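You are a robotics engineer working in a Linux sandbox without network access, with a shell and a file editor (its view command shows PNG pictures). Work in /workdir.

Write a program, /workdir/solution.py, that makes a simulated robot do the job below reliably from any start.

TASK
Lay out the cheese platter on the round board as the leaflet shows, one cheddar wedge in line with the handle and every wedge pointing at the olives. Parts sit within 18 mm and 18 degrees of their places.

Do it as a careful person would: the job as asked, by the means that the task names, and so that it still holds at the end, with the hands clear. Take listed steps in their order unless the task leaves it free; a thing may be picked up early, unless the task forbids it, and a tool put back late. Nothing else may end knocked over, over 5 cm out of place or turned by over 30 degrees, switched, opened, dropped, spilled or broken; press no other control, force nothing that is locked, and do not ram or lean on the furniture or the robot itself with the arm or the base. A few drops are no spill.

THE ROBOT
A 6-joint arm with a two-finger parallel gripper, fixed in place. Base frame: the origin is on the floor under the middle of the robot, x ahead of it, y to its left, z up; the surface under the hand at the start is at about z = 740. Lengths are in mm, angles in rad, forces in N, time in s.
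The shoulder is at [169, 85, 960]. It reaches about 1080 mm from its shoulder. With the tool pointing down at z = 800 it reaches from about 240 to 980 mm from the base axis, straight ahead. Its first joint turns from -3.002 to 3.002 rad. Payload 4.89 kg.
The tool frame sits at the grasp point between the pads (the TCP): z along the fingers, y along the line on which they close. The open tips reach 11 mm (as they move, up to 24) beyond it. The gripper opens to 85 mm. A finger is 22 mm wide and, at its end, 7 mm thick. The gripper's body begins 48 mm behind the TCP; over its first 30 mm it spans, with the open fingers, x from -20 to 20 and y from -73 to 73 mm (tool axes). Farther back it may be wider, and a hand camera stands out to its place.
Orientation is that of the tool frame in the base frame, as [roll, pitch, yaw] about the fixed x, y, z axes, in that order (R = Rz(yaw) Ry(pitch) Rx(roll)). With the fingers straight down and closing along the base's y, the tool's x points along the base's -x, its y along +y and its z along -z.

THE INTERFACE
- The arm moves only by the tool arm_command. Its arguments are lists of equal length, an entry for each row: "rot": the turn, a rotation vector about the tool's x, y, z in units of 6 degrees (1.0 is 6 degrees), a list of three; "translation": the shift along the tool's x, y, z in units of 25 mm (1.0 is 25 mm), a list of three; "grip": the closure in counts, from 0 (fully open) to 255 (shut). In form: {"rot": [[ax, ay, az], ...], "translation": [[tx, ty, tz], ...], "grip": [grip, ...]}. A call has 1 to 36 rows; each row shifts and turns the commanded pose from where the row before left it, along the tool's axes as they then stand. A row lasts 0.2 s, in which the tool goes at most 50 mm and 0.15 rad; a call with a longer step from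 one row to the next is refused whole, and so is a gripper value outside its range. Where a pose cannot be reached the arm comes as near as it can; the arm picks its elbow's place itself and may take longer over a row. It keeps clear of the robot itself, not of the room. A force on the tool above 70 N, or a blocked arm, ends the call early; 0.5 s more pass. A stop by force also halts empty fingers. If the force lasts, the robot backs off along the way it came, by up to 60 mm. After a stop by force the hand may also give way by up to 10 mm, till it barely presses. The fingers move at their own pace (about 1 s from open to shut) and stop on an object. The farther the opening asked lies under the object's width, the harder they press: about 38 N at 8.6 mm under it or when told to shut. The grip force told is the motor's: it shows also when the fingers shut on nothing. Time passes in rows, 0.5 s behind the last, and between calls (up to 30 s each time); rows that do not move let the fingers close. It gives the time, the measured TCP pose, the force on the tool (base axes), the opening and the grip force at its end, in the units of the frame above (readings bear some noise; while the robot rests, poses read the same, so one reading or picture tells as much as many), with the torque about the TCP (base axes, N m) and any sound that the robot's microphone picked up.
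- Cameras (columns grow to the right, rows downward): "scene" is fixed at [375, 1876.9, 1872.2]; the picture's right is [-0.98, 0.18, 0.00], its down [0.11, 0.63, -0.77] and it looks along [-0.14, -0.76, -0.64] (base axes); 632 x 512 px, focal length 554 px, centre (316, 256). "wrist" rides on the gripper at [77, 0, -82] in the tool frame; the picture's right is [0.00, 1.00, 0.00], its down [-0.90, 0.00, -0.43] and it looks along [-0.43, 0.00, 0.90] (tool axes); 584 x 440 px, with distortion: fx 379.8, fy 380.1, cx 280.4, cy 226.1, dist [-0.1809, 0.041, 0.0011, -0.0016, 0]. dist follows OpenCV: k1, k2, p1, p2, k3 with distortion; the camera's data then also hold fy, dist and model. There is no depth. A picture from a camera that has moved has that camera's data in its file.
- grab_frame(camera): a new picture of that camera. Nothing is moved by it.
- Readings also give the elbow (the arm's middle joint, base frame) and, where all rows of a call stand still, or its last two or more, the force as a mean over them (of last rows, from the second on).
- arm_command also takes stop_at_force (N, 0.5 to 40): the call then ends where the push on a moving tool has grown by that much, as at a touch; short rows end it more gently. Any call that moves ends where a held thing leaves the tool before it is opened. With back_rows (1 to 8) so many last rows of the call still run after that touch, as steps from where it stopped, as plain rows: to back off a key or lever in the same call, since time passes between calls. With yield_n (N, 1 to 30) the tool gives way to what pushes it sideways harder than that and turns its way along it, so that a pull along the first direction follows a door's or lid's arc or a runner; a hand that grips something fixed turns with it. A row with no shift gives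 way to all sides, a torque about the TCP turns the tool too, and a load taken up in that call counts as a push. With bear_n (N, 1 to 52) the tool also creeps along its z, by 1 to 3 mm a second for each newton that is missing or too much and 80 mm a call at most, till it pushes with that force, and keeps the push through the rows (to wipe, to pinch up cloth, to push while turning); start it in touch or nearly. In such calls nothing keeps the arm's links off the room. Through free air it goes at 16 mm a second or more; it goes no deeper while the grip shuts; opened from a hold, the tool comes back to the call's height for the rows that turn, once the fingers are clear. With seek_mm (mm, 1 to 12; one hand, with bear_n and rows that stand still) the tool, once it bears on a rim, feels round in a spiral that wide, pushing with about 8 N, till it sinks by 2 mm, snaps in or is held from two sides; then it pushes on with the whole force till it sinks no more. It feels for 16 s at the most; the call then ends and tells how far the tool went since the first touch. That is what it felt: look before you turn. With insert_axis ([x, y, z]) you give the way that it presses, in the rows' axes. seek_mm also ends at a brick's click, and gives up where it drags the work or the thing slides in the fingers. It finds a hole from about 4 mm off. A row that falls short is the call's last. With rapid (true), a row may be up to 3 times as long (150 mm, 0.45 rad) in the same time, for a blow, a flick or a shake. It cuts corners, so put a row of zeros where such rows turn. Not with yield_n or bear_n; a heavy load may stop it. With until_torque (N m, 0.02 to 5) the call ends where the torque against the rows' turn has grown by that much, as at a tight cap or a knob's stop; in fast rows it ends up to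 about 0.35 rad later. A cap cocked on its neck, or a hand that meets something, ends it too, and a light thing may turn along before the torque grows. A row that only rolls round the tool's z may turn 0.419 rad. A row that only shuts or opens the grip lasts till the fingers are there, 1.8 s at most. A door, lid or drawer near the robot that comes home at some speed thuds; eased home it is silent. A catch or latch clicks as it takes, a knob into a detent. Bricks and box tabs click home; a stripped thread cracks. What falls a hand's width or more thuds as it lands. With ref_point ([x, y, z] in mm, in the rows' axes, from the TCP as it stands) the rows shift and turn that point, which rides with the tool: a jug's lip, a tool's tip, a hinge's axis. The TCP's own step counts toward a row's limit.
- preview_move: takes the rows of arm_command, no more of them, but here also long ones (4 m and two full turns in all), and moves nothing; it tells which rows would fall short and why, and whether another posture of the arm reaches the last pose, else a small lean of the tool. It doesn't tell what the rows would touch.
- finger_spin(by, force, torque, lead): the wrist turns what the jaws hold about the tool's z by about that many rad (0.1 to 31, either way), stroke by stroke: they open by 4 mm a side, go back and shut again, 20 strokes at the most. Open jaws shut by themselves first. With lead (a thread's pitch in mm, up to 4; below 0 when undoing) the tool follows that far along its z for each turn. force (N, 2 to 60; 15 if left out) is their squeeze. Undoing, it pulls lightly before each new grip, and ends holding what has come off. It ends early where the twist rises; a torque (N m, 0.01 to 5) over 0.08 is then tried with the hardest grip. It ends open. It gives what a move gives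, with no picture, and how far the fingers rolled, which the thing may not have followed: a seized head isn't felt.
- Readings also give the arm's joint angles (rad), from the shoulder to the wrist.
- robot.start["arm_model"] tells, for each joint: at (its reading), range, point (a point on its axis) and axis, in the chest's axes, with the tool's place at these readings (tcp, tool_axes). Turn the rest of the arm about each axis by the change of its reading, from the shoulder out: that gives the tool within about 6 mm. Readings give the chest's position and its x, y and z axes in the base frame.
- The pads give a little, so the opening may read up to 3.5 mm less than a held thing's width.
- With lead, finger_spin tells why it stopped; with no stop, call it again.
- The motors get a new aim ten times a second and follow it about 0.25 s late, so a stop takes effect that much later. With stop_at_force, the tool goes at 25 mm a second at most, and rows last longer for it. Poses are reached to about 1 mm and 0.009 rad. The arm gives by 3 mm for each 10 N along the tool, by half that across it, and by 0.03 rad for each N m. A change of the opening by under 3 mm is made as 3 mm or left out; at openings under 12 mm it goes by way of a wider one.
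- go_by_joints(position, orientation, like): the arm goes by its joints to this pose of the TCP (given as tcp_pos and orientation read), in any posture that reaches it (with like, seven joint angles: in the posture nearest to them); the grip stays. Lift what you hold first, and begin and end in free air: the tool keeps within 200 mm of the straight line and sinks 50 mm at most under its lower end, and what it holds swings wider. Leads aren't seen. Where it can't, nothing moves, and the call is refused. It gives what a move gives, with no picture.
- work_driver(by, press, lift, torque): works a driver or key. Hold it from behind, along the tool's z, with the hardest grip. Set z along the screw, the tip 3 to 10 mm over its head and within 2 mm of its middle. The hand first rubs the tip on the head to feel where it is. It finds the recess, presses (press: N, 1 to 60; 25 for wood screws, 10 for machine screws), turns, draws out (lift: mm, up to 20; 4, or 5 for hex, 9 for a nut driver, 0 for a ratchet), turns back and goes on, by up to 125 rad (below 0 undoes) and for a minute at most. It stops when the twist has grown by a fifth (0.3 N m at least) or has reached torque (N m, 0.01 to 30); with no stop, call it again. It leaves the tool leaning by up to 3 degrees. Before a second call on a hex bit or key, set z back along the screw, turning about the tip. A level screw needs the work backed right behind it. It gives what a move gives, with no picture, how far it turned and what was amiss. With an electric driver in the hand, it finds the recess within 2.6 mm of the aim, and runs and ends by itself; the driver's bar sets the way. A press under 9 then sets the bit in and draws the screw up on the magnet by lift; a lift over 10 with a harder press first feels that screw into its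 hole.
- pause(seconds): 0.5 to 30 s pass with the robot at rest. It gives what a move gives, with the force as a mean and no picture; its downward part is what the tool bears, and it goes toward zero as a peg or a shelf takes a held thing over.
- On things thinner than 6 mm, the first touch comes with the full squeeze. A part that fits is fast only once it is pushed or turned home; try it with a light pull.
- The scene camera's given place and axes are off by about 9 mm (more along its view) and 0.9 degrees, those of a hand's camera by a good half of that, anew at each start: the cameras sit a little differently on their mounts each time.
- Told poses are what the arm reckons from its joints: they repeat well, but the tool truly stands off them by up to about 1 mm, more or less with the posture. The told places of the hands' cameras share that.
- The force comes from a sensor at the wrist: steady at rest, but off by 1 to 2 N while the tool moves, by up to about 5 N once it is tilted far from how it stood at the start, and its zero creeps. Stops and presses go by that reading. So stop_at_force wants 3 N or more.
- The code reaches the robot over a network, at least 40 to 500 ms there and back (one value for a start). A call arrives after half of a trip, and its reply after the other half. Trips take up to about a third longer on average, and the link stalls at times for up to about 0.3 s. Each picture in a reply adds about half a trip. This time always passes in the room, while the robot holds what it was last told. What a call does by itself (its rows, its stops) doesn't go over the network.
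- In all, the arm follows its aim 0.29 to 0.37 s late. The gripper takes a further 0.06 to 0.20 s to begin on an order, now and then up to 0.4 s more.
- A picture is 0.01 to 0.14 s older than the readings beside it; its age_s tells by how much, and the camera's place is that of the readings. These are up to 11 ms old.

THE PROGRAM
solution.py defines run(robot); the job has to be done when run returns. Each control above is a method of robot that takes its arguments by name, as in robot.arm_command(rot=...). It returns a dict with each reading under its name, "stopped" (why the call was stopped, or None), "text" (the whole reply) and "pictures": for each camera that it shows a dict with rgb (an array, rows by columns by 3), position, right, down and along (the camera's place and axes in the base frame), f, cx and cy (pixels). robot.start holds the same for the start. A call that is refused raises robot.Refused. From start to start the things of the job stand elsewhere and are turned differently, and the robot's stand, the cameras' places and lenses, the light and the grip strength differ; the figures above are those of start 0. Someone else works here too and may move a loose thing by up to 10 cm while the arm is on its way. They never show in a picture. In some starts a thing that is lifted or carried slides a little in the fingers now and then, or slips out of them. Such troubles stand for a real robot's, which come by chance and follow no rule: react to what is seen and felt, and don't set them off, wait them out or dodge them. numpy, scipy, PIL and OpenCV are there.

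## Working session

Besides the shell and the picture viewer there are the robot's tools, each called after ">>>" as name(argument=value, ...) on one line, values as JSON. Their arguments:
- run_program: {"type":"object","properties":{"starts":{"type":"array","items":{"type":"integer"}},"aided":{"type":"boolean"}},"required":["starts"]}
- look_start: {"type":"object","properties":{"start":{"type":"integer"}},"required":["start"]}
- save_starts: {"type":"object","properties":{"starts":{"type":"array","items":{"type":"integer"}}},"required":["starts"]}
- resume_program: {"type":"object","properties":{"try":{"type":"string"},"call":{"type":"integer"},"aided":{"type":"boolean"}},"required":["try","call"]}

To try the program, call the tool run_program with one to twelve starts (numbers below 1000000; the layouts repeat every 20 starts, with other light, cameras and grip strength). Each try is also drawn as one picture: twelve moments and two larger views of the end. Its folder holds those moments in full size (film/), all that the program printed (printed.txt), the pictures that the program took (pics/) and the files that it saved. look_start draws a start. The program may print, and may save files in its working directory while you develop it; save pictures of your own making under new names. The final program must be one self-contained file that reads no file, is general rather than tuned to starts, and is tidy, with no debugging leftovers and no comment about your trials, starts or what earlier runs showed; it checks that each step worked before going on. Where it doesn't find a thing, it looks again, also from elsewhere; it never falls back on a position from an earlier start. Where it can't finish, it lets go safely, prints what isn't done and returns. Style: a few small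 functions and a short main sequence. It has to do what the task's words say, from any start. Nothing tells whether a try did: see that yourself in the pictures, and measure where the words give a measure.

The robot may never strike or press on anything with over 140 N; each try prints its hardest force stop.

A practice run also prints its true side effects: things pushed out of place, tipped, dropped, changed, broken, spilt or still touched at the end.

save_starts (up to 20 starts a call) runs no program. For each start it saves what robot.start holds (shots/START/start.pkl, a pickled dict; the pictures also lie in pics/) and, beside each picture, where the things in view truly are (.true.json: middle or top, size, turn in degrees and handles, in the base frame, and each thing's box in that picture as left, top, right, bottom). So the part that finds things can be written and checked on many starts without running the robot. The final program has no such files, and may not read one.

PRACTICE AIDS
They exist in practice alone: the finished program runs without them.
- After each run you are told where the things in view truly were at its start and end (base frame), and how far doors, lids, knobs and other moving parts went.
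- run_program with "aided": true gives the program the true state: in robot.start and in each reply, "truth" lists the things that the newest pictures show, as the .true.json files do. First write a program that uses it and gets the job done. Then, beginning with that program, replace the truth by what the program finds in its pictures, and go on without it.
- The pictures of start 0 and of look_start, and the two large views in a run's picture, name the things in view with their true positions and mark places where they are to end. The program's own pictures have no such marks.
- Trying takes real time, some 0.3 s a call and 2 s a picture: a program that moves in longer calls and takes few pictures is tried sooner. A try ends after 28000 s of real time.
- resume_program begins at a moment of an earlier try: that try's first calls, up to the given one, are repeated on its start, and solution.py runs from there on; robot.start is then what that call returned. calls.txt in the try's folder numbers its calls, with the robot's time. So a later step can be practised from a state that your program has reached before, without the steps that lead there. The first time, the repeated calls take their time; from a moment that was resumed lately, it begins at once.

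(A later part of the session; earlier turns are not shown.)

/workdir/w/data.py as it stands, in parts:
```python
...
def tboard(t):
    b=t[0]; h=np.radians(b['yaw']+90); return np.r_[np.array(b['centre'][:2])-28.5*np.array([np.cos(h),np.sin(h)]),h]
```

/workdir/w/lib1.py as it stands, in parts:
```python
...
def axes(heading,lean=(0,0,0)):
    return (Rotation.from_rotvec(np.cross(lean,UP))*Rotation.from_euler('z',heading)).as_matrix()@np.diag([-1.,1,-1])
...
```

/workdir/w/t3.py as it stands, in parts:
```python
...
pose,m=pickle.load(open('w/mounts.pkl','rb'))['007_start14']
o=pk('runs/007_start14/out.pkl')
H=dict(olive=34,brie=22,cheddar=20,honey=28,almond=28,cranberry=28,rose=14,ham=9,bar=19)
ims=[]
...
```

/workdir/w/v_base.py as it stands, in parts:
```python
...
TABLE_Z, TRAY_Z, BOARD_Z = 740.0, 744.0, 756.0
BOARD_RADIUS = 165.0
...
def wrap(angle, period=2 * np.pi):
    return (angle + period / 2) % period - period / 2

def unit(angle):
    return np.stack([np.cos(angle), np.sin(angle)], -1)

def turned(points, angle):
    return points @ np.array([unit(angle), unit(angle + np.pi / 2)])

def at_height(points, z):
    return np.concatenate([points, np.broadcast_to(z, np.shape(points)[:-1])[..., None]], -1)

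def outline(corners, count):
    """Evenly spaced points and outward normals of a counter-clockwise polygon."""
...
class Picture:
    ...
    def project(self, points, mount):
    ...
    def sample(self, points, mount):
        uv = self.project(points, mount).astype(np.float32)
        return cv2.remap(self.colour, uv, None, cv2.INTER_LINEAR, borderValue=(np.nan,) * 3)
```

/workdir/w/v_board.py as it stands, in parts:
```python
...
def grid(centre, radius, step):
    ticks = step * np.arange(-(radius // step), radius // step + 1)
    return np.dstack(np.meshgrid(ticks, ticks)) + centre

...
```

View /workdir/w/a.png

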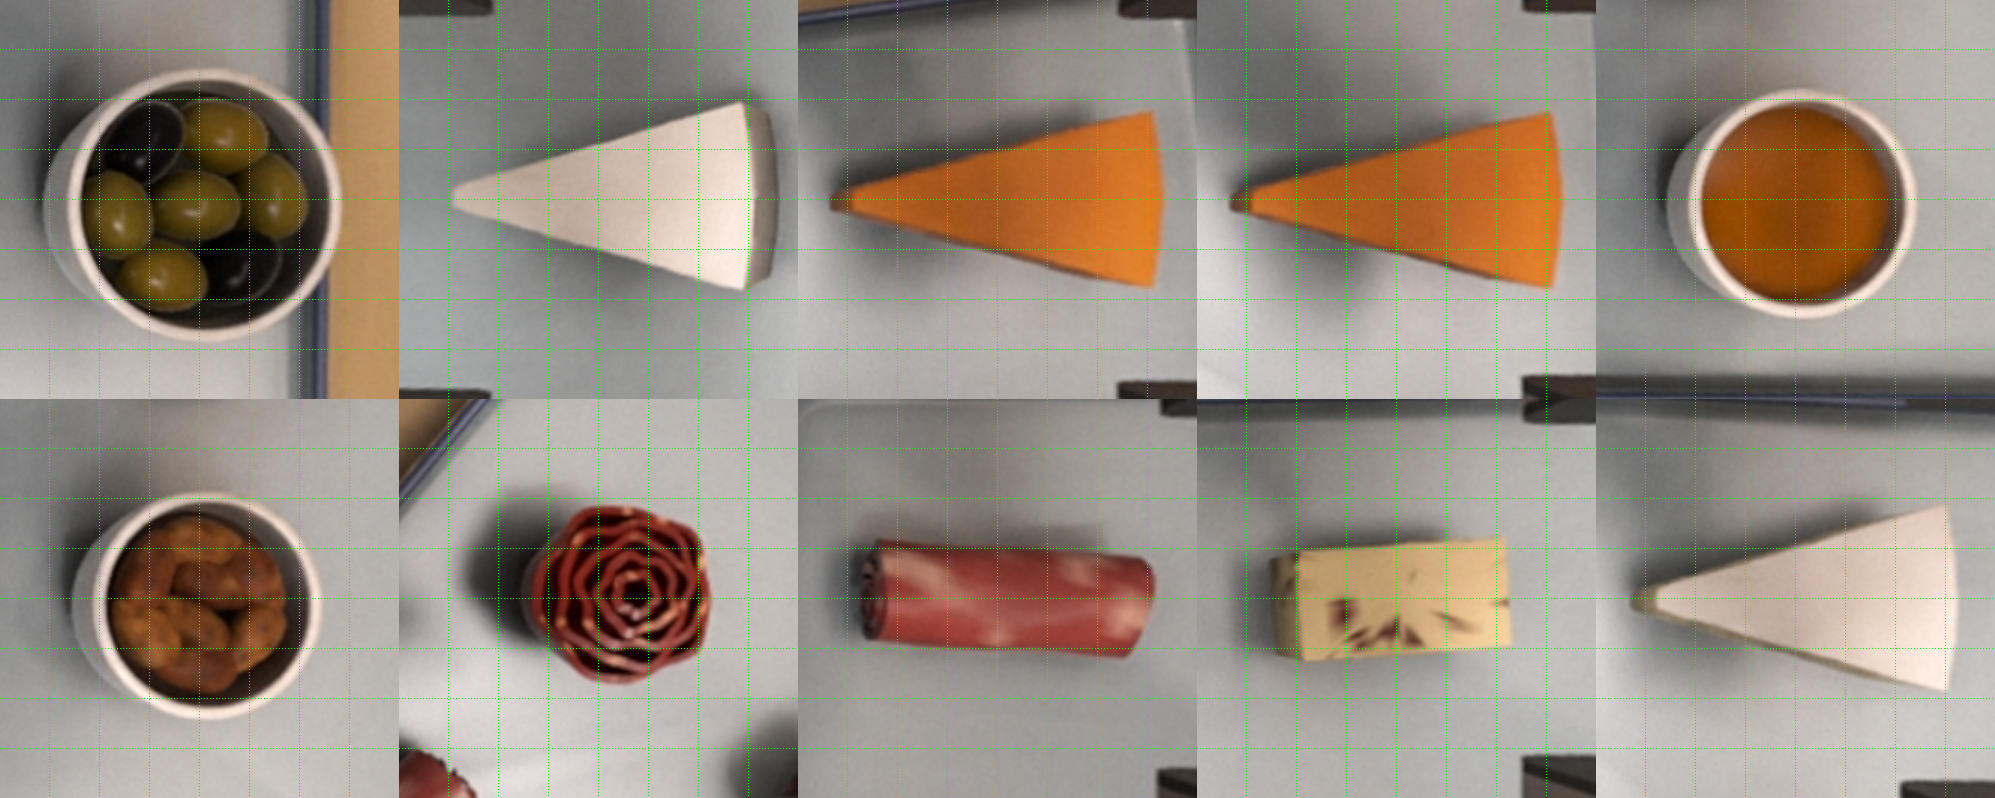

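```bash
cd /workdir; cat > w/v_parts.py <<'E'
from v_board import *
from collections import namedtuple
from dataclasses import dataclass

def wedge(length, width):
    x = length / 2
    return np.array([(-x, -1.7), (x - 2.2, -width / 2), (x - 0.5, -width / 4), (x, 0), (x - 0.5, width / 4), (x - 2.2, width / 2), (-x, 1.7)])
def box(length, width):
    return np.array([(-1, -1), (1, -1), (1, 1), (-1, 1)]) * [length / 2, width / 2]
def disc(diameter):
    return diameter / 2 * unit(np.radians(np.arange(0, 360, 7.5)))

Kind = namedtuple('Kind', 'name corners period height seen_at look spread')
KINDS = {k.name: k for k in (
    Kind('olive', disc(54.6), 0, 34, 34, (0,0,0),(9,9,9)),
    Kind('cheddar', wedge(62, 35.6), 2 * np.pi, 20, 20, (0,0,0),(9,9,9)),
    Kind('brie', wedge(60, 38), 2 * np.pi, 22, 22, (0,0,0),(9,9,9)),
    Kind('honey', disc(46), 0, 28, 28, (0,0,0),(9,9,9)),
    Kind('almond', disc(46), 0, 28, 28, (0,0,0),(9,9,9)),
    Kind('cranberry', disc(46), 0, 28, 28, (0,0,0),(9,9,9)),
    Kind('rose', disc(34), 0, 24, 15, (0,0,0),(9,9,9)),
    Kind('bar', box(42, 22), np.pi, 19, 19, (0,0,0),(9,9,9)),
    Kind('ham', box(52, 21), np.pi, 17, 9, (0,0,0),(9,9,9)))}

def edge_field(colour, softness):
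    """Edges as doubled-angle vectors of length up to 1, whatever their contrast and sign."""
    dy, dx = np.nan_to_num(np.gradient(colour, axis=(0, 1)))
    field = cv2.merge([(dx * dx - dy * dy).sum(2), 2 * (dx * dy).sum(2)])
    power = (dx * dx + dy * dy).sum(2)
    return field / (cv2.dilate(power, np.ones((3, 3))) + softness ** 2)[..., None], power

def match(kind, field, step, angles):
    """For each cell, the best fit of the kind's outline and the angle that gives it."""
    points, normals = outline(kind.corners, 90)
    half = int(np.hypot(*points.T).max() / step) + 2
    fits = []
    for angle in angles:
        spots = turned(points, angle) / step
        doubled = unit(2 * (np.arctan2(normals[:, 1], normals[:, 0]) + angle))
        share = np.maximum(1 - abs(np.arange(-half, half + 1) - spots.T[..., None]), 0)
        kernels = np.einsum('pr,pc,pi->irc', share[1], share[0], doubled, optimize=True) / len(points)
        fits.append(sum(cv2.filter2D(field[..., i], -1, kernels[i], borderType=cv2.BORDER_CONSTANT) for i in (0, 1)))
    return np.max(fits, 0), angles[np.argmax(fits, 0)]

def support(points, board):
    return np.where(np.linalg.norm(points - board[:2], axis=-1) < BOARD_RADIUS, BOARD_Z, TRAY_Z)

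def measure(kind, picture, mount, board, centre, angle):
    step = 0.75
    cells = grid(centre, 42, step); floor = support(centre, board)
    colour = picture.sample(at_height(cells, floor + kind.seen_at), mount)
    field, _ = edge_field(colour, 0.008)
    field = cv2.GaussianBlur(field, (0, 0), 0.8)
    fit, angles = match(kind, field, step, angle + np.radians(np.arange(-9, 10, 1.5) if kind.period else np.zeros(1)))
    best = np.unravel_index(np.argmax(fit - (np.linalg.norm(cells - centre, axis=2) > 4.5)), fit.shape)
    inner = np.vstack([outline(kind.corners * s, int(100 * s))[0] for s in (0.1, 0.25, 0.4, 0.55, 0.7)])
    inside = picture.sample(at_height(turned(inner, angles[best]) + cells[best], floor + kind.seen_at)[None], mount)[0]
    return cells[best], angles[best], fit[best], inside

def candidates(kind, picture, mount, board, centre, radius, least=0.2):
    step = 2.0
    cells = grid(centre, radius + 36, step)
    colour = picture.sample(at_height(cells, support(cells, board) + kind.seen_at), mount)
    field, _ = edge_field(colour, 0.015)
    fit, angles = match(kind, field, step, np.arange(0, kind.period + 0.01, np.radians(7.5)))
    peaks = (fit == cv2.dilate(fit, np.ones((11, 11)))) & (fit > least)
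    return list(zip(cells[peaks], angles[peaks], fit[peaks]))
E
cat > w/t4.py <<'E'
import sys,time,warnings; sys.path.insert(0,'w'); warnings.simplefilter('ignore')
from v_parts import *; from data import *
np.set_printoptions(precision=2,suppress=True,linewidth=160)
M=pickle.load(open('w/mounts.pkl','rb'))
rows=[]
for n in M:
    board,m=M[n]; o=pk(f'runs/{n}/out.pkl'); tb=tboard(o[0]['truth']); off=board[:2]-tb[:2]
    P=Picture([e for e in o if e['tag']=='board'][0]['pic'])
    wood=np.nanmedian(P.sample(at_height(grid(board[:2],110,3),756.),m).reshape(-1,3),0); print(n,wood)
    for i,e in enumerate(o):
        if n[2]=='7' and i%3!=1 and e['tag'] not in('board','tray'): continue
        p=Picture(e['pic']); al=p.axes[2]; dist=(756-p.place[2])/al[2]; c=p.place[:2]+al[:2]*dist
        T=[(([k for k in KINDS if k in t['name']][:1] if 'bar' not in t['name'] else ['bar'])[0],np.array(t['centre'][:2])+off,np.radians(t['yaw'])) for t in e['truth'][1:]]
        t0=time.time()
        for k in KINDS.values():
            for c0,a0,f0 in candidates(k,p,m,board,c,min(dist*.75,300)):
                c1,a1,f1,ins=measure(k,p,m,board,c0,a0)
                t=min(T,key=lambda t:np.linalg.norm(t[1]-c1)); d=c1-t[1]
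                ea=np.degrees(wrap(a1-t[2]-(np.pi/2 if k.period==np.pi else 0),k.period or 1e-9))
                rows.append(dict(n=n,i=i,tag=e['tag'],k=k.name,true=t[0] if np.hypot(*d)<25 else None,d=d,ea=ea,f0=f0,f1=f1,look=np.median(ins,0)-wood*[0,1,1],sd=ins.std(0),c=c1,dist=dist,uv=p.project(np.r_[c1,765],m)))
        print(i,round(time.time()-t0,1),end=' ')
    print()
pickle.dump(rows,open('w/rows.pkl','wb'))
E
time python3 w/t4.py
```

```text
Still running in the background as job /tmp/bash_jobs.1000/8bd4e707ab41 (pid 2096).
```

```bash
cat /tmp/bash_jobs.1000/8bd4e707ab41/stdout; kill -- -$(cat /tmp/bash_jobs.1000/8bd4e707ab41/pid); cd /workdir; cat > w/t5.py <<'E'
import sys,time,warnings; sys.path.insert(0,'w'); warnings.simplefilter('ignore')
from v_parts import *; from data import *
M=pickle.load(open('w/mounts.pkl','rb')); n='007_start14'
board,m=M[n]; o=pk(f'runs/{n}/out.pkl'); e=o[5]
p=Picture(e['pic']); al=p.axes[2]; dist=(756-p.place[2])/al[2]; c=p.place[:2]+al[:2]*dist
for k in KINDS.values():
    t=time.time(); C=candidates(k,p,m,board,c,280); t1=time.time(); measure(k,p,m,board,C[0][0],C[0][1]); print(k.name,len(C),round(t1-t,2),round(time.time()-t1,3),np.sort([x[2] for x in C])[::-1][:10].round(2))
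E
OMP_NUM_THREADS=1 OPENBLAS_NUM_THREADS=1 timeout 200 python3 w/t5.py;  timeout 200 python3 w/t5.py
```

```text
olive 23 0.05 0.012 [0.3  0.29 0.27 0.25 0.25 0.25 0.25 0.24 0.23 0.23]
cheddar 382 0.78 0.057 [0.67 0.62 0.58 0.53 0.51 0.5  0.47 0.42 0.42 0.41]
brie 390 0.73 0.069 [0.63 0.61 0.61 0.58 0.55 0.54 0.47 0.43 0.41 0.4 ]
honey 43 0.04 0.011 [0.28 0.27 0.27 0.26 0.26 0.26 0.26 0.25 0.25 0.25]
almond 43 0.04 0.01 [0.28 0.27 0.27 0.26 0.26 0.26 0.26 0.25 0.25 0.25]
cranberry 43 0.04 0.01 [0.28 0.27 0.27 0.26 0.26 0.26 0.26 0.25 0.25 0.25]
rose 45 0.04 0.01 [0.38 0.37 0.35 0.34 0.3  0.29 0.28 0.28 0.27 0.27]
bar 266 0.43 0.075 [0.58 0.49 0.47 0.44 0.41 0.41 0.4  0.4  0.4  0.39]
ham 288 0.43 0.085 [0.47 0.46 0.43 0.42 0.42 0.42 0.42 0.41 0.41 0.41]
olive 23 0.06 0.011 [0.3  0.29 0.27 0.25 0.25 0.25 0.25 0.24 0.23 0.23]
cheddar 382 0.76 0.06 [0.67 0.62 0.58 0.53 0.51 0.5  0.47 0.42 0.42 0.41]
brie 390 0.78 0.07 [0.63 0.61 0.61 0.58 0.55 0.54 0.47 0.43 0.41 0.4 ]
honey 43 0.05 0.011 [0.28 0.27 0.27 0.26 0.26 0.26 0.26 0.25 0.25 0.25]
almond 43 0.05 0.011 [0.28 0.27 0.27 0.26 0.26 0.26 0.26 0.25 0.25 0.25]
cranberry 43 0.04 0.01 [0.28 0.27 0.27 0.26 0.26 0.26 0.26 0.25 0.25 0.25]
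rose 45 0.04 0.009 [0.38 0.37 0.35 0.34 0.3  0.29 0.28 0.28 0.27 0.27]
bar 266 0.43 0.075 [0.58 0.49 0.47 0.44 0.41 0.41 0.4  0.4  0.4  0.39]
ham 288 0.43 0.088 [0.47 0.46 0.43 0.42 0.42 0.42 0.42 0.41 0.41 0.41]
```

```bash
cd /workdir; cat > w/t4.py <<'E'
import sys,time,warnings; sys.path.insert(0,'w'); warnings.simplefilter('ignore')
from v_parts import *; from data import *
np.set_printoptions(precision=2,suppress=True,linewidth=160)
M=pickle.load(open('w/mounts.pkl','rb'))
rows=[]
for n in M:
    board,m=M[n]; o=pk(f'runs/{n}/out.pkl'); tb=tboard(o[0]['truth']); off=board[:2]-tb[:2]
    P=Picture([e for e in o if e['tag']=='board'][0]['pic'])
    wood=np.nanmedian(P.sample(at_height(grid(board[:2],110,3),756.),m).reshape(-1,3),0); print(n,wood)
    for i,e in enumerate(o):
        if n[2]=='7' and i%2!=1 and e['tag'] not in('board','tray') or 'held' in e['tag']: continue
        p=Picture(e['pic'])
        T=[(([k for k in KINDS if k in t['name']][:1] if 'bar' not in t['name'] else ['bar'])[0],np.array(t['centre'][:2])+off,np.radians(t['yaw'])) for t in e['truth'][1:]]
        al=[t for t in T if t[0]=='almond'][0]
        if np.linalg.norm(al[1]-board[:2])>200: T.append(('cranberry',al[1]+turned(np.array([74,11.]),al[2]+0*np.pi)*1,0))
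        for name,c,a in T:
            k=KINDS[name]; uv=p.project(np.r_[c,765],m); dist=np.linalg.norm(np.r_[c,765]-p.place)
            mg=30*380/dist
            if not(mg<uv[0]<584-mg and mg<uv[1]<285-mg*.7): continue
            a=a+(np.pi/2 if k.period==np.pi else 0)
            c1,a1,f1,ins=measure(k,p,m,board,c,a)
            rows.append(dict(n=n,i=i,tag=e['tag'],k=name,d=c1-c,ea=np.degrees(a1-a),f1=f1,look=np.median(ins,0)-wood*[0,1,1],sd=ins.std(0),dist=dist,uv=uv))
pickle.dump(rows,open('w/rows.pkl','wb'))
for k in KINDS:
    R=[r for r in rows if r['k']==k]; g=lambda s:np.array([r[s] for r in R])
    print(k,len(R),'d',g('d').mean(0),g('d').std(0),'ea',g('ea').std().round(1),'fit',np.percentile(g('f1'),[0,10,50]))
    print('    look',np.percentile(g('look'),[0,50,100],axis=0).T.ravel(),' sd',np.percentile(g('sd')[:,0],[0,50,100]))
E
time python3 w/t4.py
```

```text
006_start1 [4.59 0.33 0.28]
006_start3 [4.73 0.29 0.23]
006_start8 [4.42 0.3  0.26]
006_start14 [4.74 0.36 0.27]
007_start14 [4.72 0.35 0.27]
olive 14 d [-1.45  0.91] [1.34 1.66] ea 0.0 fit [0.46 0.49 0.53]
    look [ 3.8   4.02  4.22 -0.13 -0.12 -0.11  0.44  0.55  0.65]  sd [0.39 0.47 0.52]
cheddar 40 d [-0.56  0.04] [0.91 0.9 ] ea 0.3 fit [0.5  0.63 0.71]
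    look [4.5  4.85 5.07 0.08 0.19 0.27 0.32 0.56 0.79]  sd [0.01 0.02 0.12]
brie 48 d [-0.48  0.03] [1.07 0.7 ] ea 0.2 fit [0.48 0.51 0.64]
    look [ 5.01  5.44  5.53 -0.32 -0.27 -0.24 -0.23 -0.22 -0.18]  sd [0.01 0.01 0.08]
honey 21 d [-0.25  0.36] [0.96 0.85] ea 0.0 fit [0.43 0.54 0.6 ]
    look [ 4.    4.27  5.32 -0.15  0.26  0.3  -0.17  0.82  1.33]  sd [0.06 0.09 0.3 ]
almond 17 d [-0.31  0.53] [1.03 1.17] ea 0.0 fit [0.48 0.5  0.57]
    look [4.   4.16 4.5  0.18 0.2  0.22 0.24 0.28 0.29]  sd [0.14 0.2  0.3 ]
cranberry 13 d [0.46 0.92] [1.12 1.35] ea 0.0 fit [0.44 0.49 0.56]
    look [ 3.33  3.51  3.66  0.25  0.29  0.35 -0.27 -0.25 -0.23]  sd [0.14 0.24 0.44]
rose 32 d [-0.7  -0.23] [1.09 1.25] ea 0.0 fit [0.36 0.4  0.51]
    look [ 3.69  3.9   4.21  0.41  0.54  0.66 -0.12 -0.06 -0.01]  sd [0.16 0.33 0.68]
bar 24 d [-0.88  0.19] [0.88 0.69] ea 0.4 fit [0.53 0.53 0.61]
    look [ 4.96  5.33  5.41 -0.26 -0.19 -0.16 -0.    0.01  0.04]  sd [0.08 0.12 0.2 ]
ham 34 d [-1.52  0.31] [1.89 1.84] ea 1.8 fit [0.39 0.43 0.55]
    look [ 4.23  4.51  4.74  0.3   0.39  0.45 -0.17 -0.15 -0.11]  sd [0.14 0.16 0.41]
real	0m11.740s
user	0m19.667s
sys	0m0.100s
```

```bash
cd /workdir; python3 - <<'E'
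import re
s=open('w/v_parts.py').read()
a=s.index("Kind = namedtuple"); b=s.index("def edge_field")
s=s[:a]+'''Kind = namedtuple('Kind', 'name corners period height seen_at red yellow grain')
KINDS = {k.name: k for k in (
    Kind('olive', disc(54.6), 0, 34, 34, (-.35, .05), (-.1, .9), (0,9)),
    Kind('cheddar', wedge(62, 35.6), 2 * np.pi, 20, 20, (0, .4), (.18, 1.2), (0,9)),
    Kind('brie', wedge(60, 38), 2 * np.pi, 22, 22, (-.42, -.14), (-.33, -.08), (0,9)),
    Kind('honey', disc(46), 0, 28, 28, (-.3, .45), (-.25, 1.7), (0,9)),
    Kind('almond', disc(46), 0, 28, 28, (.05, .33), (.1, .45), (0,9)),
    Kind('cranberry', disc(46), 0, 28, 28, (0, .55), (-.42, -.08), (0,9)),
    Kind('rose', disc(34), 0, 24, 15, (.25, .85), (-.25, .12), (0,9)),
    Kind('bar', box(42, 22), np.pi, 19, 19, (-.33, -.04), (-.12, .17), (0,9)),
    Kind('ham', box(52, 21), np.pi, 17, 9, (.15, .6), (-.28, .02), (0,9)))}

'''+s[b:]
a=s.index("def candidates")
s=s[:a]+'''def candidates(kind, picture, mount, board, wood, centre, radius, least=0.25):
    step = 2.0
    cells = grid(centre, radius + 36, step)
    colour = picture.sample(at_height(cells, support(cells, board) + kind.seen_at), mount)
    field, power = edge_field(colour, 0.015)
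    size = (7, 7) if kind.period else (11, 11)
    look = cv2.blur(np.nan_to_num(np.dstack([colour[..., 1:] - wood, np.sqrt(power)])), size)
    low, high = np.transpose([kind.red, kind.yellow, kind.grain])
    fit, angles = match(kind, field, step, np.arange(0, kind.period + 0.01, np.radians(7.5)))
    fit *= ((look > low) & (look < high)).all(2)
    peaks = (fit == cv2.dilate(fit, np.ones((15, 15)))) & (fit > least)
    return list(zip(cells[peaks], angles[peaks], fit[peaks], look[peaks]))
'''
open('w/v_parts.py','w').write(s)
E
cat > w/t6.py <<'E'
import sys,time,warnings; sys.path.insert(0,'w'); warnings.simplefilter('ignore')
from v_parts import *; from data import *
cv2.setNumThreads(1)
np.set_printoptions(precision=2,suppress=True,linewidth=160)
M=pickle.load(open('w/mounts.pkl','rb'))
def job(a):
    n,i,e,board,m,wood,off=a; rows=[]
    p=Picture(e['pic']); al=p.axes[2]; dist=(756-p.place[2])/al[2]; c=p.place[:2]+al[:2]*dist
    T=[(([k for k in KINDS if k in t['name']][:1] if 'bar' not in t['name'] else ['bar'])[0],np.array(t['centre'][:2])+off,np.radians(t['yaw'])) for t in e['truth'][1:]]
    for k in KINDS.values():
        for c0,a0,f0,look in candidates(k,p,m,board,wood,c,min(dist*.7,260)):
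            c1,a1,f1,ins=measure(k,p,m,board,c0,a0)
            t=min(T,key=lambda t:np.linalg.norm(t[1]-c1)); d=c1-t[1]
            ea=np.degrees(wrap(a1-t[2]-(np.pi/2 if k.period==np.pi else 0),k.period or 1e-9))
            rows.append(dict(n=n,i=i,tag=e['tag'],k=k.name,true=t[0] if np.hypot(*d)<25 else None,d=d,ea=ea,f0=f0,f1=f1,look=look,c=c1,a=a1,dist=dist,uv=p.project(np.r_[c1,765],m)))
    return rows
J=[]
for n in M:
    board,m=M[n]; o=pk(f'runs/{n}/out.pkl'); tb=tboard(o[0]['truth']); off=board[:2]-tb[:2]
    P=Picture([e for e in o if e['tag']=='board'][0]['pic'])
    wood=np.nanmedian(P.sample(at_height(grid(board[:2],110,3),756.),m).reshape(-1,3),0)[1:]
    J+=[(n,i,e,board,m,wood,off) for i,e in enumerate(o) if e['tag']=='tray' or (n[2]=='7' and i in(1,9,24,43,44,51,52,53))]
from multiprocessing import Pool
rows=sum(Pool(2).map(job,J),[])
pickle.dump(rows,open('w/rows.pkl','wb'))
for k in KINDS:
    R=[r for r in rows if r['k']==k]; G=[r for r in R if r['true']==k and np.hypot(*r['d'])<6]; B=[r for r in R if not(r['true']==k and np.hypot(*r['d'])<6)]
    print(k,len(G),len(B),'true f1',np.sort([r['f1'] for r in G])[:6],'grain',np.percentile([r['look'][2] for r in G] or [0],[0,50,100]))
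    print('    other',[(str(r['true'])[:3],round(float(r['f1']),2)) for r in sorted(B,key=lambda r:-r['f1'])[:22]])
E
export OMP_NUM_THREADS=1 OPENBLAS_NUM_THREADS=1; time timeout 500 python3 w/t6.py
```

```text
olive 7 74 true f1 [0.51 0.52 0.52 0.54 0.55 0.55] grain [0.31 0.35 0.36]
    other [('hon', 0.59), ('hon', 0.49), ('hon', 0.48), ('hon', 0.45), ('oli', 0.44), ('hon', 0.37), ('hon', 0.34), ('Non', 0.34), ('Non', 0.34), ('che', 0.33), ('Non', 0.32), ('Non', 0.32), ('Non', 0.32), ('Non', 0.32), ('che', 0.32), ('che', 0.31), ('Non', 0.31), ('Non', 0.31), ('che', 0.31), ('Non', 0.31), ('Non', 0.31), ('Non', 0.31)]
cheddar 29 24 true f1 [0.38 0.44 0.59 0.6  0.63 0.63] grain [0.02 0.03 0.05]
    other [('Non', 0.39), ('Non', 0.35), ('Non', 0.34), ('che', 0.34), ('hon', 0.34), ('hon', 0.34), ('Non', 0.33), ('che', 0.33), ('che', 0.33), ('Non', 0.32), ('Non', 0.32), ('Non', 0.31), ('hon', 0.31), ('hon', 0.31), ('hon', 0.3), ('hon', 0.3), ('che', 0.29), ('che', 0.28), ('Non', 0.28), ('Non', 0.28), ('Non', 0.27), ('Non', 0.26)]
brie 29 1059 true f1 [0.28 0.49 0.5  0.51 0.53 0.56] grain [0.   0.01 0.02]
    other [('Non', 0.45), ('Non', 0.44), ('Non', 0.44), ('Non', 0.44), ('Non', 0.44), ('Non', 0.44), ('Non', 0.43), ('Non', 0.43), ('Non', 0.43), ('Non', 0.43), ('Non', 0.42), ('Non', 0.42), ('Non', 0.42), ('Non', 0.42), ('Non', 0.42), ('Non', 0.42), ('Non', 0.42), ('Non', 0.42), ('Non', 0.41), ('Non', 0.41), ('Non', 0.41), ('bri', 0.41)]
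honey 7 168 true f1 [0.41 0.58 0.6  0.61 0.62 0.63] grain [0.07 0.08 0.16]
    other [('oli', 0.61), ('hon', 0.61), ('alm', 0.6), ('alm', 0.6), ('alm', 0.58), ('oli', 0.58), ('oli', 0.58), ('oli', 0.58), ('alm', 0.58), ('Non', 0.58), ('oli', 0.58), ('oli', 0.55), ('oli', 0.55), ('ros', 0.52), ('alm', 0.51), ('hon', 0.5), ('oli', 0.5), ('alm', 0.5), ('alm', 0.5), ('alm', 0.49), ('ros', 0.48), ('Non', 0.47)]
almond 7 10 true f1 [0.5  0.5  0.51 0.58 0.58 0.6 ] grain [0.17 0.2  0.3 ]
    other [('hon', 0.65), ('hon', 0.53), ('hon', 0.5), ('alm', 0.49), ('hon', 0.38), ('hon', 0.36), ('che', 0.31), ('Non', 0.31), ('che', 0.28), ('Non', 0.25)]
cranberry 0 26 true f1 [] grain [0. 0. 0.]
    other [('Non', 0.61), ('Non', 0.6), ('Non', 0.6), ('Non', 0.58), ('Non', 0.56), ('ros', 0.52), ('Non', 0.51), ('ros', 0.51), ('Non', 0.5), ('Non', 0.48), ('Non', 0.46), ('Non', 0.46), ('ros', 0.45), ('ros', 0.44), ('ros', 0.44), ('ros', 0.44), ('Non', 0.43), ('ros', 0.43), ('Non', 0.43), ('ros', 0.42), ('Non', 0.39), ('ros', 0.38)]
rose 17 27 true f1 [0.32 0.36 0.38 0.4  0.4  0.44] grain [0.2  0.28 0.35]
    other [('Non', 0.55), ('Non', 0.53), ('Non', 0.53), ('Non', 0.52), ('Non', 0.47), ('Non', 0.43), ('Non', 0.42), ('Non', 0.4), ('ham', 0.35), ('ham', 0.35), ('ham', 0.34), ('Non', 0.34), ('ham', 0.33), ('ham', 0.33), ('Non', 0.33), ('Non', 0.32), ('ham', 0.32), ('Non', 0.32), ('Non', 0.32), ('ham', 0.31), ('ham', 0.3), ('Non', 0.3)]
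bar 16 963 true f1 [0.24 0.56 0.6  0.6  0.6  0.6 ] grain [0.01 0.05 0.07]
    other [('Non', 0.64), ('Non', 0.64), ('Non', 0.64), ('Non', 0.63), ('Non', 0.6), ('Non', 0.56), ('Non', 0.54), ('Non', 0.47), ('Non', 0.46), ('Non', 0.43), ('Non', 0.42), ('Non', 0.42), ('Non', 0.4), ('Non', 0.4), ('Non', 0.4), ('Non', 0.4), ('Non', 0.4), ('Non', 0.39), ('Non', 0.39), ('Non', 0.39), ('Non', 0.39), ('Non', 0.38)]
ham 16 12 true f1 [0.39 0.44 0.52 0.53 0.56 0.56] grain [0.06 0.07 0.14]
    other [('Non', 0.61), ('Non', 0.6), ('Non', 0.59), ('Non', 0.58), ('Non', 0.55), ('Non', 0.52), ('Non', 0.5), ('ham', 0.44), ('ros', 0.38), ('ros', 0.29), ('Non', 0.28), ('ham', 0.26)]
real	1m43.038s
user	2m55.270s
sys	0m1.111s
```

```bash
cd /workdir; python3 - <<'E'
s=open('w/v_parts.py').read()
a=s.index("def measure")
s=s[:a]+'''def scan(kind, picture, mount, board, centre, radius, step, angles):
    """Poses (x, y, angle) at which the kind's outline fits the picture's edges, the best first."""
    cells = grid(centre, radius + 36, step)
    colour = picture.sample(at_height(cells, support(cells, board) + kind.seen_at), mount)
    field = cv2.GaussianBlur(edge_field(colour, 0.008 * step)[0], (0, 0), 0.6 / step)
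    fit, angle = match(kind, field, step, angles)
    fit[abs(cells - centre).max(2) > radius] = 0
    peaks = (fit == cv2.dilate(fit, np.ones((11, 11)))) & (fit > 0.25)
    return np.dstack([cells, angle, fit])[peaks][np.argsort(-fit[peaks])]

def traits(kind, picture, mount, board, wood, pose):
    """Redness, yellowness and grain within the outline, and how well it stands out all round."""
    floor = support(pose[:2], board)
    def colours(points, height):
        return picture.sample(at_height(turned(points, pose[2]) + pose[:2], floor + height), mount)
    points, normals = outline(kind.corners, 60)
    inside = colours(np.linspace(0.1, 0.7, 7)[:, None, None] * points, kind.seen_at)
    tint = np.median(inside[..., 1:], (0, 1))
    grain = np.median(abs(inside[:-2, :, 0] - 2 * inside[1:-1, :, 0] + inside[2:, :, 0]))
    if kind.name in ('olive', 'honey', 'almond', 'cranberry'):
        light = colours(points - np.array([0.5, 1.5, 2.5, 4, 5.5])[:, None, None] * normals, kind.seen_at)[..., 0]
        contrast = light[:3].max(0) - light[3:].min(0)
    else:
        facing = turned(normals, pose[2]) @ (picture.place[:2] - pose[:2]) > 0
        outside = colours((points + 3.5 * normals)[None], np.where(facing, 0, kind.height))[0]
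        contrast = np.linalg.norm(outside[:, 1:] - tint, axis=1)
    spread = np.percentile(np.linalg.norm(inside[..., 1:] - tint, axis=2), 80)
    return np.array([*(tint - wood), grain, np.percentile(contrast, 15), spread])
'''
open('w/v_parts.py','w').write(s)
E
cat > w/t6.py <<'E'
import sys,time,warnings; sys.path.insert(0,'w'); warnings.simplefilter('ignore')
from v_parts import *; from data import *
cv2.setNumThreads(1)
np.set_printoptions(precision=3,suppress=True,linewidth=160)
M=pickle.load(open('w/mounts.pkl','rb'))
def job(a):
    n,i,e,board,m,wood,off=a; rows=[]
    p=Picture(e['pic']); al=p.axes[2]; dist=(756-p.place[2])/al[2]; c=p.place[:2]+al[:2]*dist
    T=[(([k for k in KINDS if k in t['name']][:1] if 'bar' not in t['name'] else ['bar'])[0],np.array(t['centre'][:2])+off,np.radians(t['yaw'])) for t in e['truth'][1:]]
    for k in KINDS.values():
        for pose in scan(k,p,m,board,c,min(dist*.7,260),2.,np.arange(0,k.period+.01,np.radians(7.5))):
            tr=traits(k,p,m,board,wood,pose)
            if not(k.red[0]<tr[0]<k.red[1] and k.yellow[0]<tr[1]<k.yellow[1]) or np.isnan(tr).any(): continue
            t=min(T,key=lambda t:np.linalg.norm(t[1]-pose[:2])); d=pose[:2]-t[1]
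            rows.append(dict(n=n,i=i,tag=e['tag'],k=k.name,true=t[0] if np.hypot(*d)<25 else None,d=d,pose=pose,tr=tr,dist=dist,uv=p.project(np.r_[pose[:2],765],m)))
    return rows
J=[]
for n in M:
    board,m=M[n]; o=pk(f'runs/{n}/out.pkl'); tb=tboard(o[0]['truth']); off=board[:2]-tb[:2]
    P=Picture([e for e in o if e['tag']=='board'][0]['pic'])
    wood=np.nanmedian(P.sample(at_height(grid(board[:2],110,3),756.),m).reshape(-1,3),0)[1:]
    J+=[(n,i,e,board,m,wood,off) for i,e in enumerate(o) if e['tag']=='tray' or (n[2]=='7' and i in(1,9,24,43,44,51,52,53))]
from multiprocessing import Pool
rows=sum(Pool(2).map(job,J),[])
pickle.dump(rows,open('w/rows.pkl','wb'))
for k in KINDS:
    R=[r for r in rows if r['k']==k]; G=[r for r in R if r['true']==k and np.hypot(*r['d'])<6]; B=[r for r in R if not(r['true']==k and np.hypot(*r['d'])<6)]
    print(k,len(G),len(B),'true contrast',np.sort([r['tr'][3] for r in G])[:6],'grain',np.percentile([r['tr'][2] for r in G] or [0],[0,50,100]),'spread',np.percentile([r['tr'][4] for r in G] or [0],[0,50,100]))
    print('    other',' '.join(f"{str(r['true'])[:3]}:{r['tr'][3]:.2f}/{r['pose'][3]:.2f}/{r['tr'][4]:.2f}" for r in sorted(B,key=lambda r:-r['tr'][3])[:16]))
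E
export OMP_NUM_THREADS=1 OPENBLAS_NUM_THREADS=1; time timeout 500 python3 w/t6.py
```

```text
olive 7 57 true contrast [-0.032  0.007  0.216  0.442  0.652  0.859] grain [0.184 0.217 0.244] spread [0.366 0.427 0.467]
    other Non:-0.01/0.25/0.02 Non:-0.01/0.33/0.06 Non:-0.01/0.29/0.07 Non:-0.01/0.26/0.23 Non:-0.01/0.32/0.07 bar:-0.01/0.26/0.18 Non:-0.01/0.26/0.28 Non:-0.01/0.32/0.05 Non:-0.01/0.27/0.02 Non:-0.01/0.28/0.02 Non:-0.02/0.27/0.22 Non:-0.02/0.26/0.04 Non:-0.02/0.26/0.02 Non:-0.02/0.26/0.03 Non:-0.02/0.26/0.04 Non:-0.02/0.25/0.03
cheddar 28 40 true contrast [0.354 0.397 0.44  0.484 0.547 0.574] grain [0.004 0.007 0.02 ] spread [0.023 0.032 0.058]
    other Non:0.85/0.38/1.01 Non:0.77/0.31/0.80 hon:0.73/0.28/0.47 Non:0.72/0.31/0.75 hon:0.68/0.30/0.58 Non:0.67/0.31/0.75 Non:0.65/0.33/0.65 hon:0.61/0.29/0.47 Non:0.59/0.31/0.70 Non:0.56/0.27/0.73 hon:0.53/0.30/0.45 Non:0.42/0.29/0.60 Non:0.34/0.27/0.37 Non:0.28/0.28/0.40 Non:0.27/0.27/0.49 Non:0.27/0.28/0.28
brie 28 1035 true contrast [0.024 0.026 0.053 0.055 0.056 0.064] grain [0.003 0.004 0.01 ] spread [0.007 0.009 0.015]
    other bri:0.28/0.29/0.18 bri:0.22/0.29/0.21 bri:0.20/0.26/0.28 bri:0.17/0.26/0.25 oli:0.17/0.26/0.82 bri:0.15/0.26/0.22 bri:0.15/0.30/0.25 Non:0.14/0.34/0.17 Non:0.14/0.29/0.11 oli:0.13/0.26/0.78 Non:0.13/0.29/0.18 ham:0.13/0.32/0.13 bri:0.12/0.28/0.19 Non:0.12/0.43/0.00 Non:0.12/0.27/0.29 Non:0.11/0.30/0.13
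honey 7 136 true contrast [-0.261 -0.246 -0.239  0.007  0.131  0.2  ] grain [0.01  0.025 0.043] spread [0.144 0.194 0.391]
    other alm:0.89/0.38/0.15 alm:0.36/0.56/0.16 alm:0.27/0.52/0.16 alm:0.16/0.49/0.18 ros:0.11/0.35/0.45 ros:0.10/0.37/0.43 ros:0.10/0.40/0.53 ros:0.10/0.38/0.49 ros:0.10/0.36/0.52 Non:0.09/0.29/0.30 Non:0.08/0.40/0.32 ros:0.08/0.35/0.50 ros:0.07/0.39/0.38 ros:0.07/0.38/0.51 ros:0.04/0.33/0.52 alm:0.03/0.41/0.34
almond 4 5 true contrast [0.162 0.274 0.364 0.886] grain [0.128 0.158 0.171] spread [0.15  0.162 0.179]
    other alm:0.03/0.41/0.34 che:0.00/0.27/0.08 alm:-0.04/0.42/0.26 alm:-0.06/0.40/0.24 alm:-0.09/0.39/0.28
cranberry 0 24 true contrast [] grain [0. 0. 0.] spread [0. 0. 0.]
    other Non:1.52/0.37/0.31 Non:1.31/0.48/0.14 Non:0.26/0.49/0.09 ros:0.14/0.38/0.40 Non:0.13/0.37/0.28 ros:0.11/0.35/0.45 ros:0.10/0.37/0.43 ros:0.10/0.40/0.53 ros:0.10/0.38/0.49 ros:0.10/0.36/0.52 Non:0.09/0.29/0.30 Non:0.08/0.40/0.32 Non:0.08/0.33/0.51 ros:0.08/0.35/0.50 ros:0.07/0.39/0.38 ros:0.07/0.38/0.51
rose 16 33 true contrast [0.441 0.452 0.482 0.515 0.516 0.799] grain [0.121 0.273 0.523] spread [0.23  0.354 0.46 ]
    other Non:0.95/0.49/0.24 Non:0.93/0.52/0.22 Non:0.89/0.49/0.25 Non:0.85/0.43/0.28 Non:0.84/0.50/0.23 ham:0.64/0.29/0.17 ham:0.59/0.27/0.20 Non:0.49/0.37/0.29 Non:0.48/0.36/0.31 Non:0.38/0.29/0.24 ham:0.36/0.27/0.21 ham:0.36/0.26/0.22 ham:0.35/0.26/0.21 ham:0.35/0.28/0.22 Non:0.34/0.27/0.18 ham:0.33/0.35/0.21
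bar 15 939 true contrast [0.125 0.185 0.2   0.218 0.22  0.271] grain [0.006 0.009 0.015] spread [0.019 0.03  0.058]
    other Non:0.32/0.46/0.02 Non:0.30/0.63/0.02 Non:0.30/0.53/0.02 Non:0.28/0.58/0.02 bri:0.21/0.27/0.19 Non:0.17/0.53/0.03 Non:0.14/0.27/0.16 Non:0.13/0.28/0.11 Non:0.11/0.27/0.27 Non:0.11/0.59/0.03 bri:0.09/0.26/0.22 Non:0.09/0.29/0.09 Non:0.08/0.33/0.07 Non:0.08/0.27/0.17 ham:0.08/0.32/0.07 Non:0.07/0.27/0.09
ham 17 9 true contrast [0.32  0.346 0.351 0.366 0.416 0.595] grain [0.017 0.023 0.05 ] spread [0.071 0.101 0.248]
    other Non:0.83/0.51/0.09 Non:0.83/0.58/0.10 Non:0.82/0.58/0.09 Non:0.81/0.49/0.08 Non:0.75/0.48/0.10 Non:0.37/0.47/0.18 Non:0.35/0.48/0.21 ros:0.24/0.28/0.42 ham:0.06/0.42/0.22
real	0m27.048s
user	0m44.732s
sys	0m0.864s
```

```bash
cd /workdir; python3 - <<'E'
s=open('w/v_parts.py').read()
s=s.replace("""    points, normals = outline(kind.corners, 90)
    half""","""    points, normals = outline(kind.corners, 90)
    if kind.name in ('olive', 'honey', 'almond', 'cranberry'):
        points[::2] -= 3.2 * normals[::2]
    half""")
open('w/v_parts.py','w').write(s)
E
cat >> w/t6.py <<'E'
ims=[]
for r in rows:
    if r['k'] in('brie','bar') and r['true']!=r['k'] and r['tr'][3]>1.5*r['tr'][4]+.005 or (r['k']=='brie' and r['true']=='brie' and np.hypot(*r['d'])<6 and r['tr'][3]<.056):
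        e=[j for j in J if j[0]==r['n'] and j[1]==r['i']][0]; p=Picture(e[2]['pic']); k=KINDS[r['k']]
        uv=p.project(at_height(grid(r['pose'][:2],50,.5),support(r['pose'][:2],e[3])+k.seen_at),e[4]).astype(np.float32)
        im=cv2.remap(p.shot['rgb'],uv,None,1)[:,:,::-1].copy()
        for q in turned(outline(k.corners,40)[0],r['pose'][2])*2+100: cv2.circle(im,tuple(q.astype(int)),1,(0,255,0),-1)
        cv2.putText(im,f"{r['k']} {r['pose'][3]:.2f} {r['tr'][3]:.3f} {r['tr'][4]:.3f}",(2,14),0,.45,(255,0,0),1); ims.append(im)
ims=ims[:32]
while len(ims)%8: ims.append(ims[0]*0)
cv2.imwrite('w/a.png',np.vstack([np.hstack(ims[r:r+8]) for r in range(0,len(ims),8)]))
E
export OMP_NUM_THREADS=1 OPENBLAS_NUM_THREADS=1; time timeout 500 python3 w/t6.py | grep -A1 -E '^(olive|honey|almond|cran)'
```

```text
olive 8 10 true contrast [1.05  1.168 1.186 1.191 1.204 1.219] grain [0.204 0.214 0.234] spread [0.347 0.412 0.446]
    other Non:-0.04/0.26/0.03 Non:-0.04/0.26/0.03 Non:-0.05/0.26/0.03 Non:-0.06/0.27/0.03 Non:-0.07/0.28/0.02 Non:-0.09/0.27/0.03 Non:-0.12/0.26/0.03 Non:-0.17/0.26/0.03 Non:-0.19/0.27/0.02 Non:-0.20/0.26/0.02
--
honey 8 58 true contrast [0.007 0.2   0.347 0.867 0.935 0.993] grain [0.01  0.02  0.036] spread [0.152 0.181 0.391]
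    other alm:1.43/0.45/0.16 alm:1.27/0.45/0.15 alm:1.26/0.46/0.16 alm:1.23/0.49/0.16 alm:1.11/0.44/0.15 alm:1.09/0.59/0.15 alm:0.97/0.58/0.15 alm:0.84/0.56/0.16 ros:0.17/0.39/0.40 ros:0.16/0.40/0.48 ros:0.15/0.32/0.46 Non:0.14/0.31/0.40 ros:0.13/0.38/0.44 ros:0.12/0.36/0.41 Non:0.12/0.28/0.36 Non:0.11/0.34/0.35
almond 8 0 true contrast [0.837 0.971 1.092 1.107 1.229 1.258] grain [0.119 0.152 0.193] spread [0.146 0.156 0.163]
    other 
cranberry 0 25 true contrast [] grain [0. 0. 0.] spread [0. 0. 0.]
    other Non:1.65/0.46/0.26 Non:1.48/0.44/0.11 Non:1.42/0.42/0.11 Non:1.36/0.40/0.14 Non:1.31/0.55/0.14 Non:1.31/0.48/0.14 Non:1.29/0.43/0.13 Non:0.90/0.55/0.10 ros:0.17/0.39/0.40 ros:0.16/0.40/0.48 ros:0.15/0.32/0.46 Non:0.14/0.33/0.34 Non:0.14/0.31/0.40 ros:0.13/0.35/0.47 ros:0.13/0.38/0.44 ros:0.12/0.36/0.41
real	0m23.983s
user	0m39.296s
sys	0m0.610s
```

View /workdir/w/a.png

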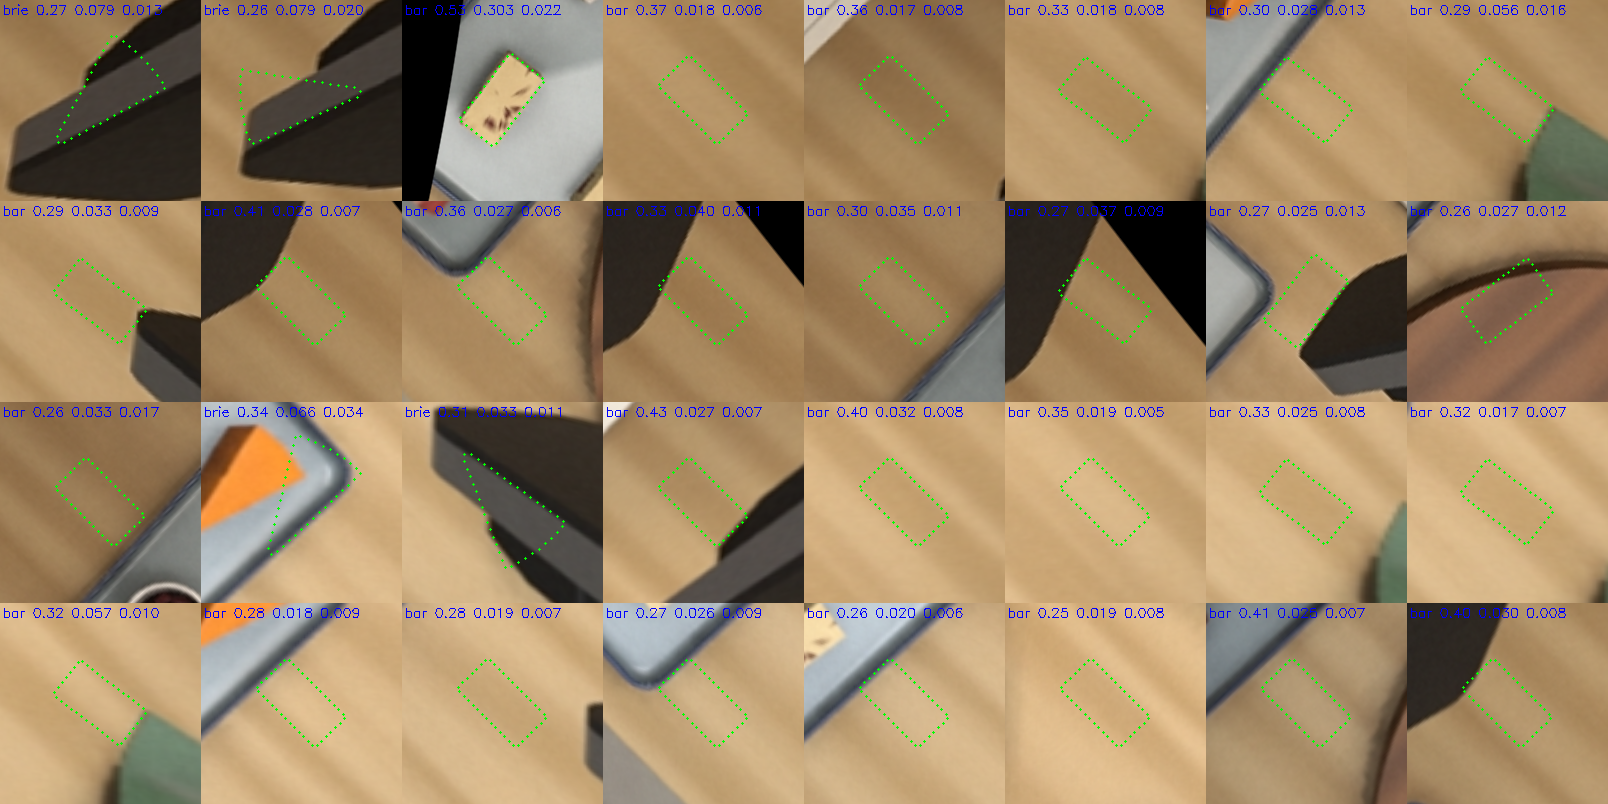

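```bash
cd /workdir; cat > w/t7.py <<'E'
import sys,time,warnings; sys.path.insert(0,'w'); warnings.simplefilter('ignore')
from v_parts import *; from data import *
board,m=pickle.load(open('w/mounts.pkl','rb'))['007_start14']
o=pk('runs/007_start14/out.pkl')
c=np.array([340,-10.]); rows=[]
for i in (33,39,41,6):
    p=Picture(o[i]['pic']); ims=[]
    for z in (744,748,752):
        g=grid(c,60,0.3); uv=p.project(at_height(g,float(z)),m).astype(np.float32)
        im=cv2.remap(o[i]['pic']['rgb'],uv,None,cv2.INTER_CUBIC)[:,:,::-1].copy()[:200]
        for x in np.arange(0,400,33.33): im[::3,int(x)]=(0,255,0)
        cv2.putText(im,f"{i} z{z} cam {p.place.round()}",(2,14),0,.5,(255,0,0),1); ims.append(im)
    rows.append(np.hstack(ims))
cv2.imwrite('w/a.png',np.vstack(rows))
E
python3 w/t7.py
```

```text
(no output)
```

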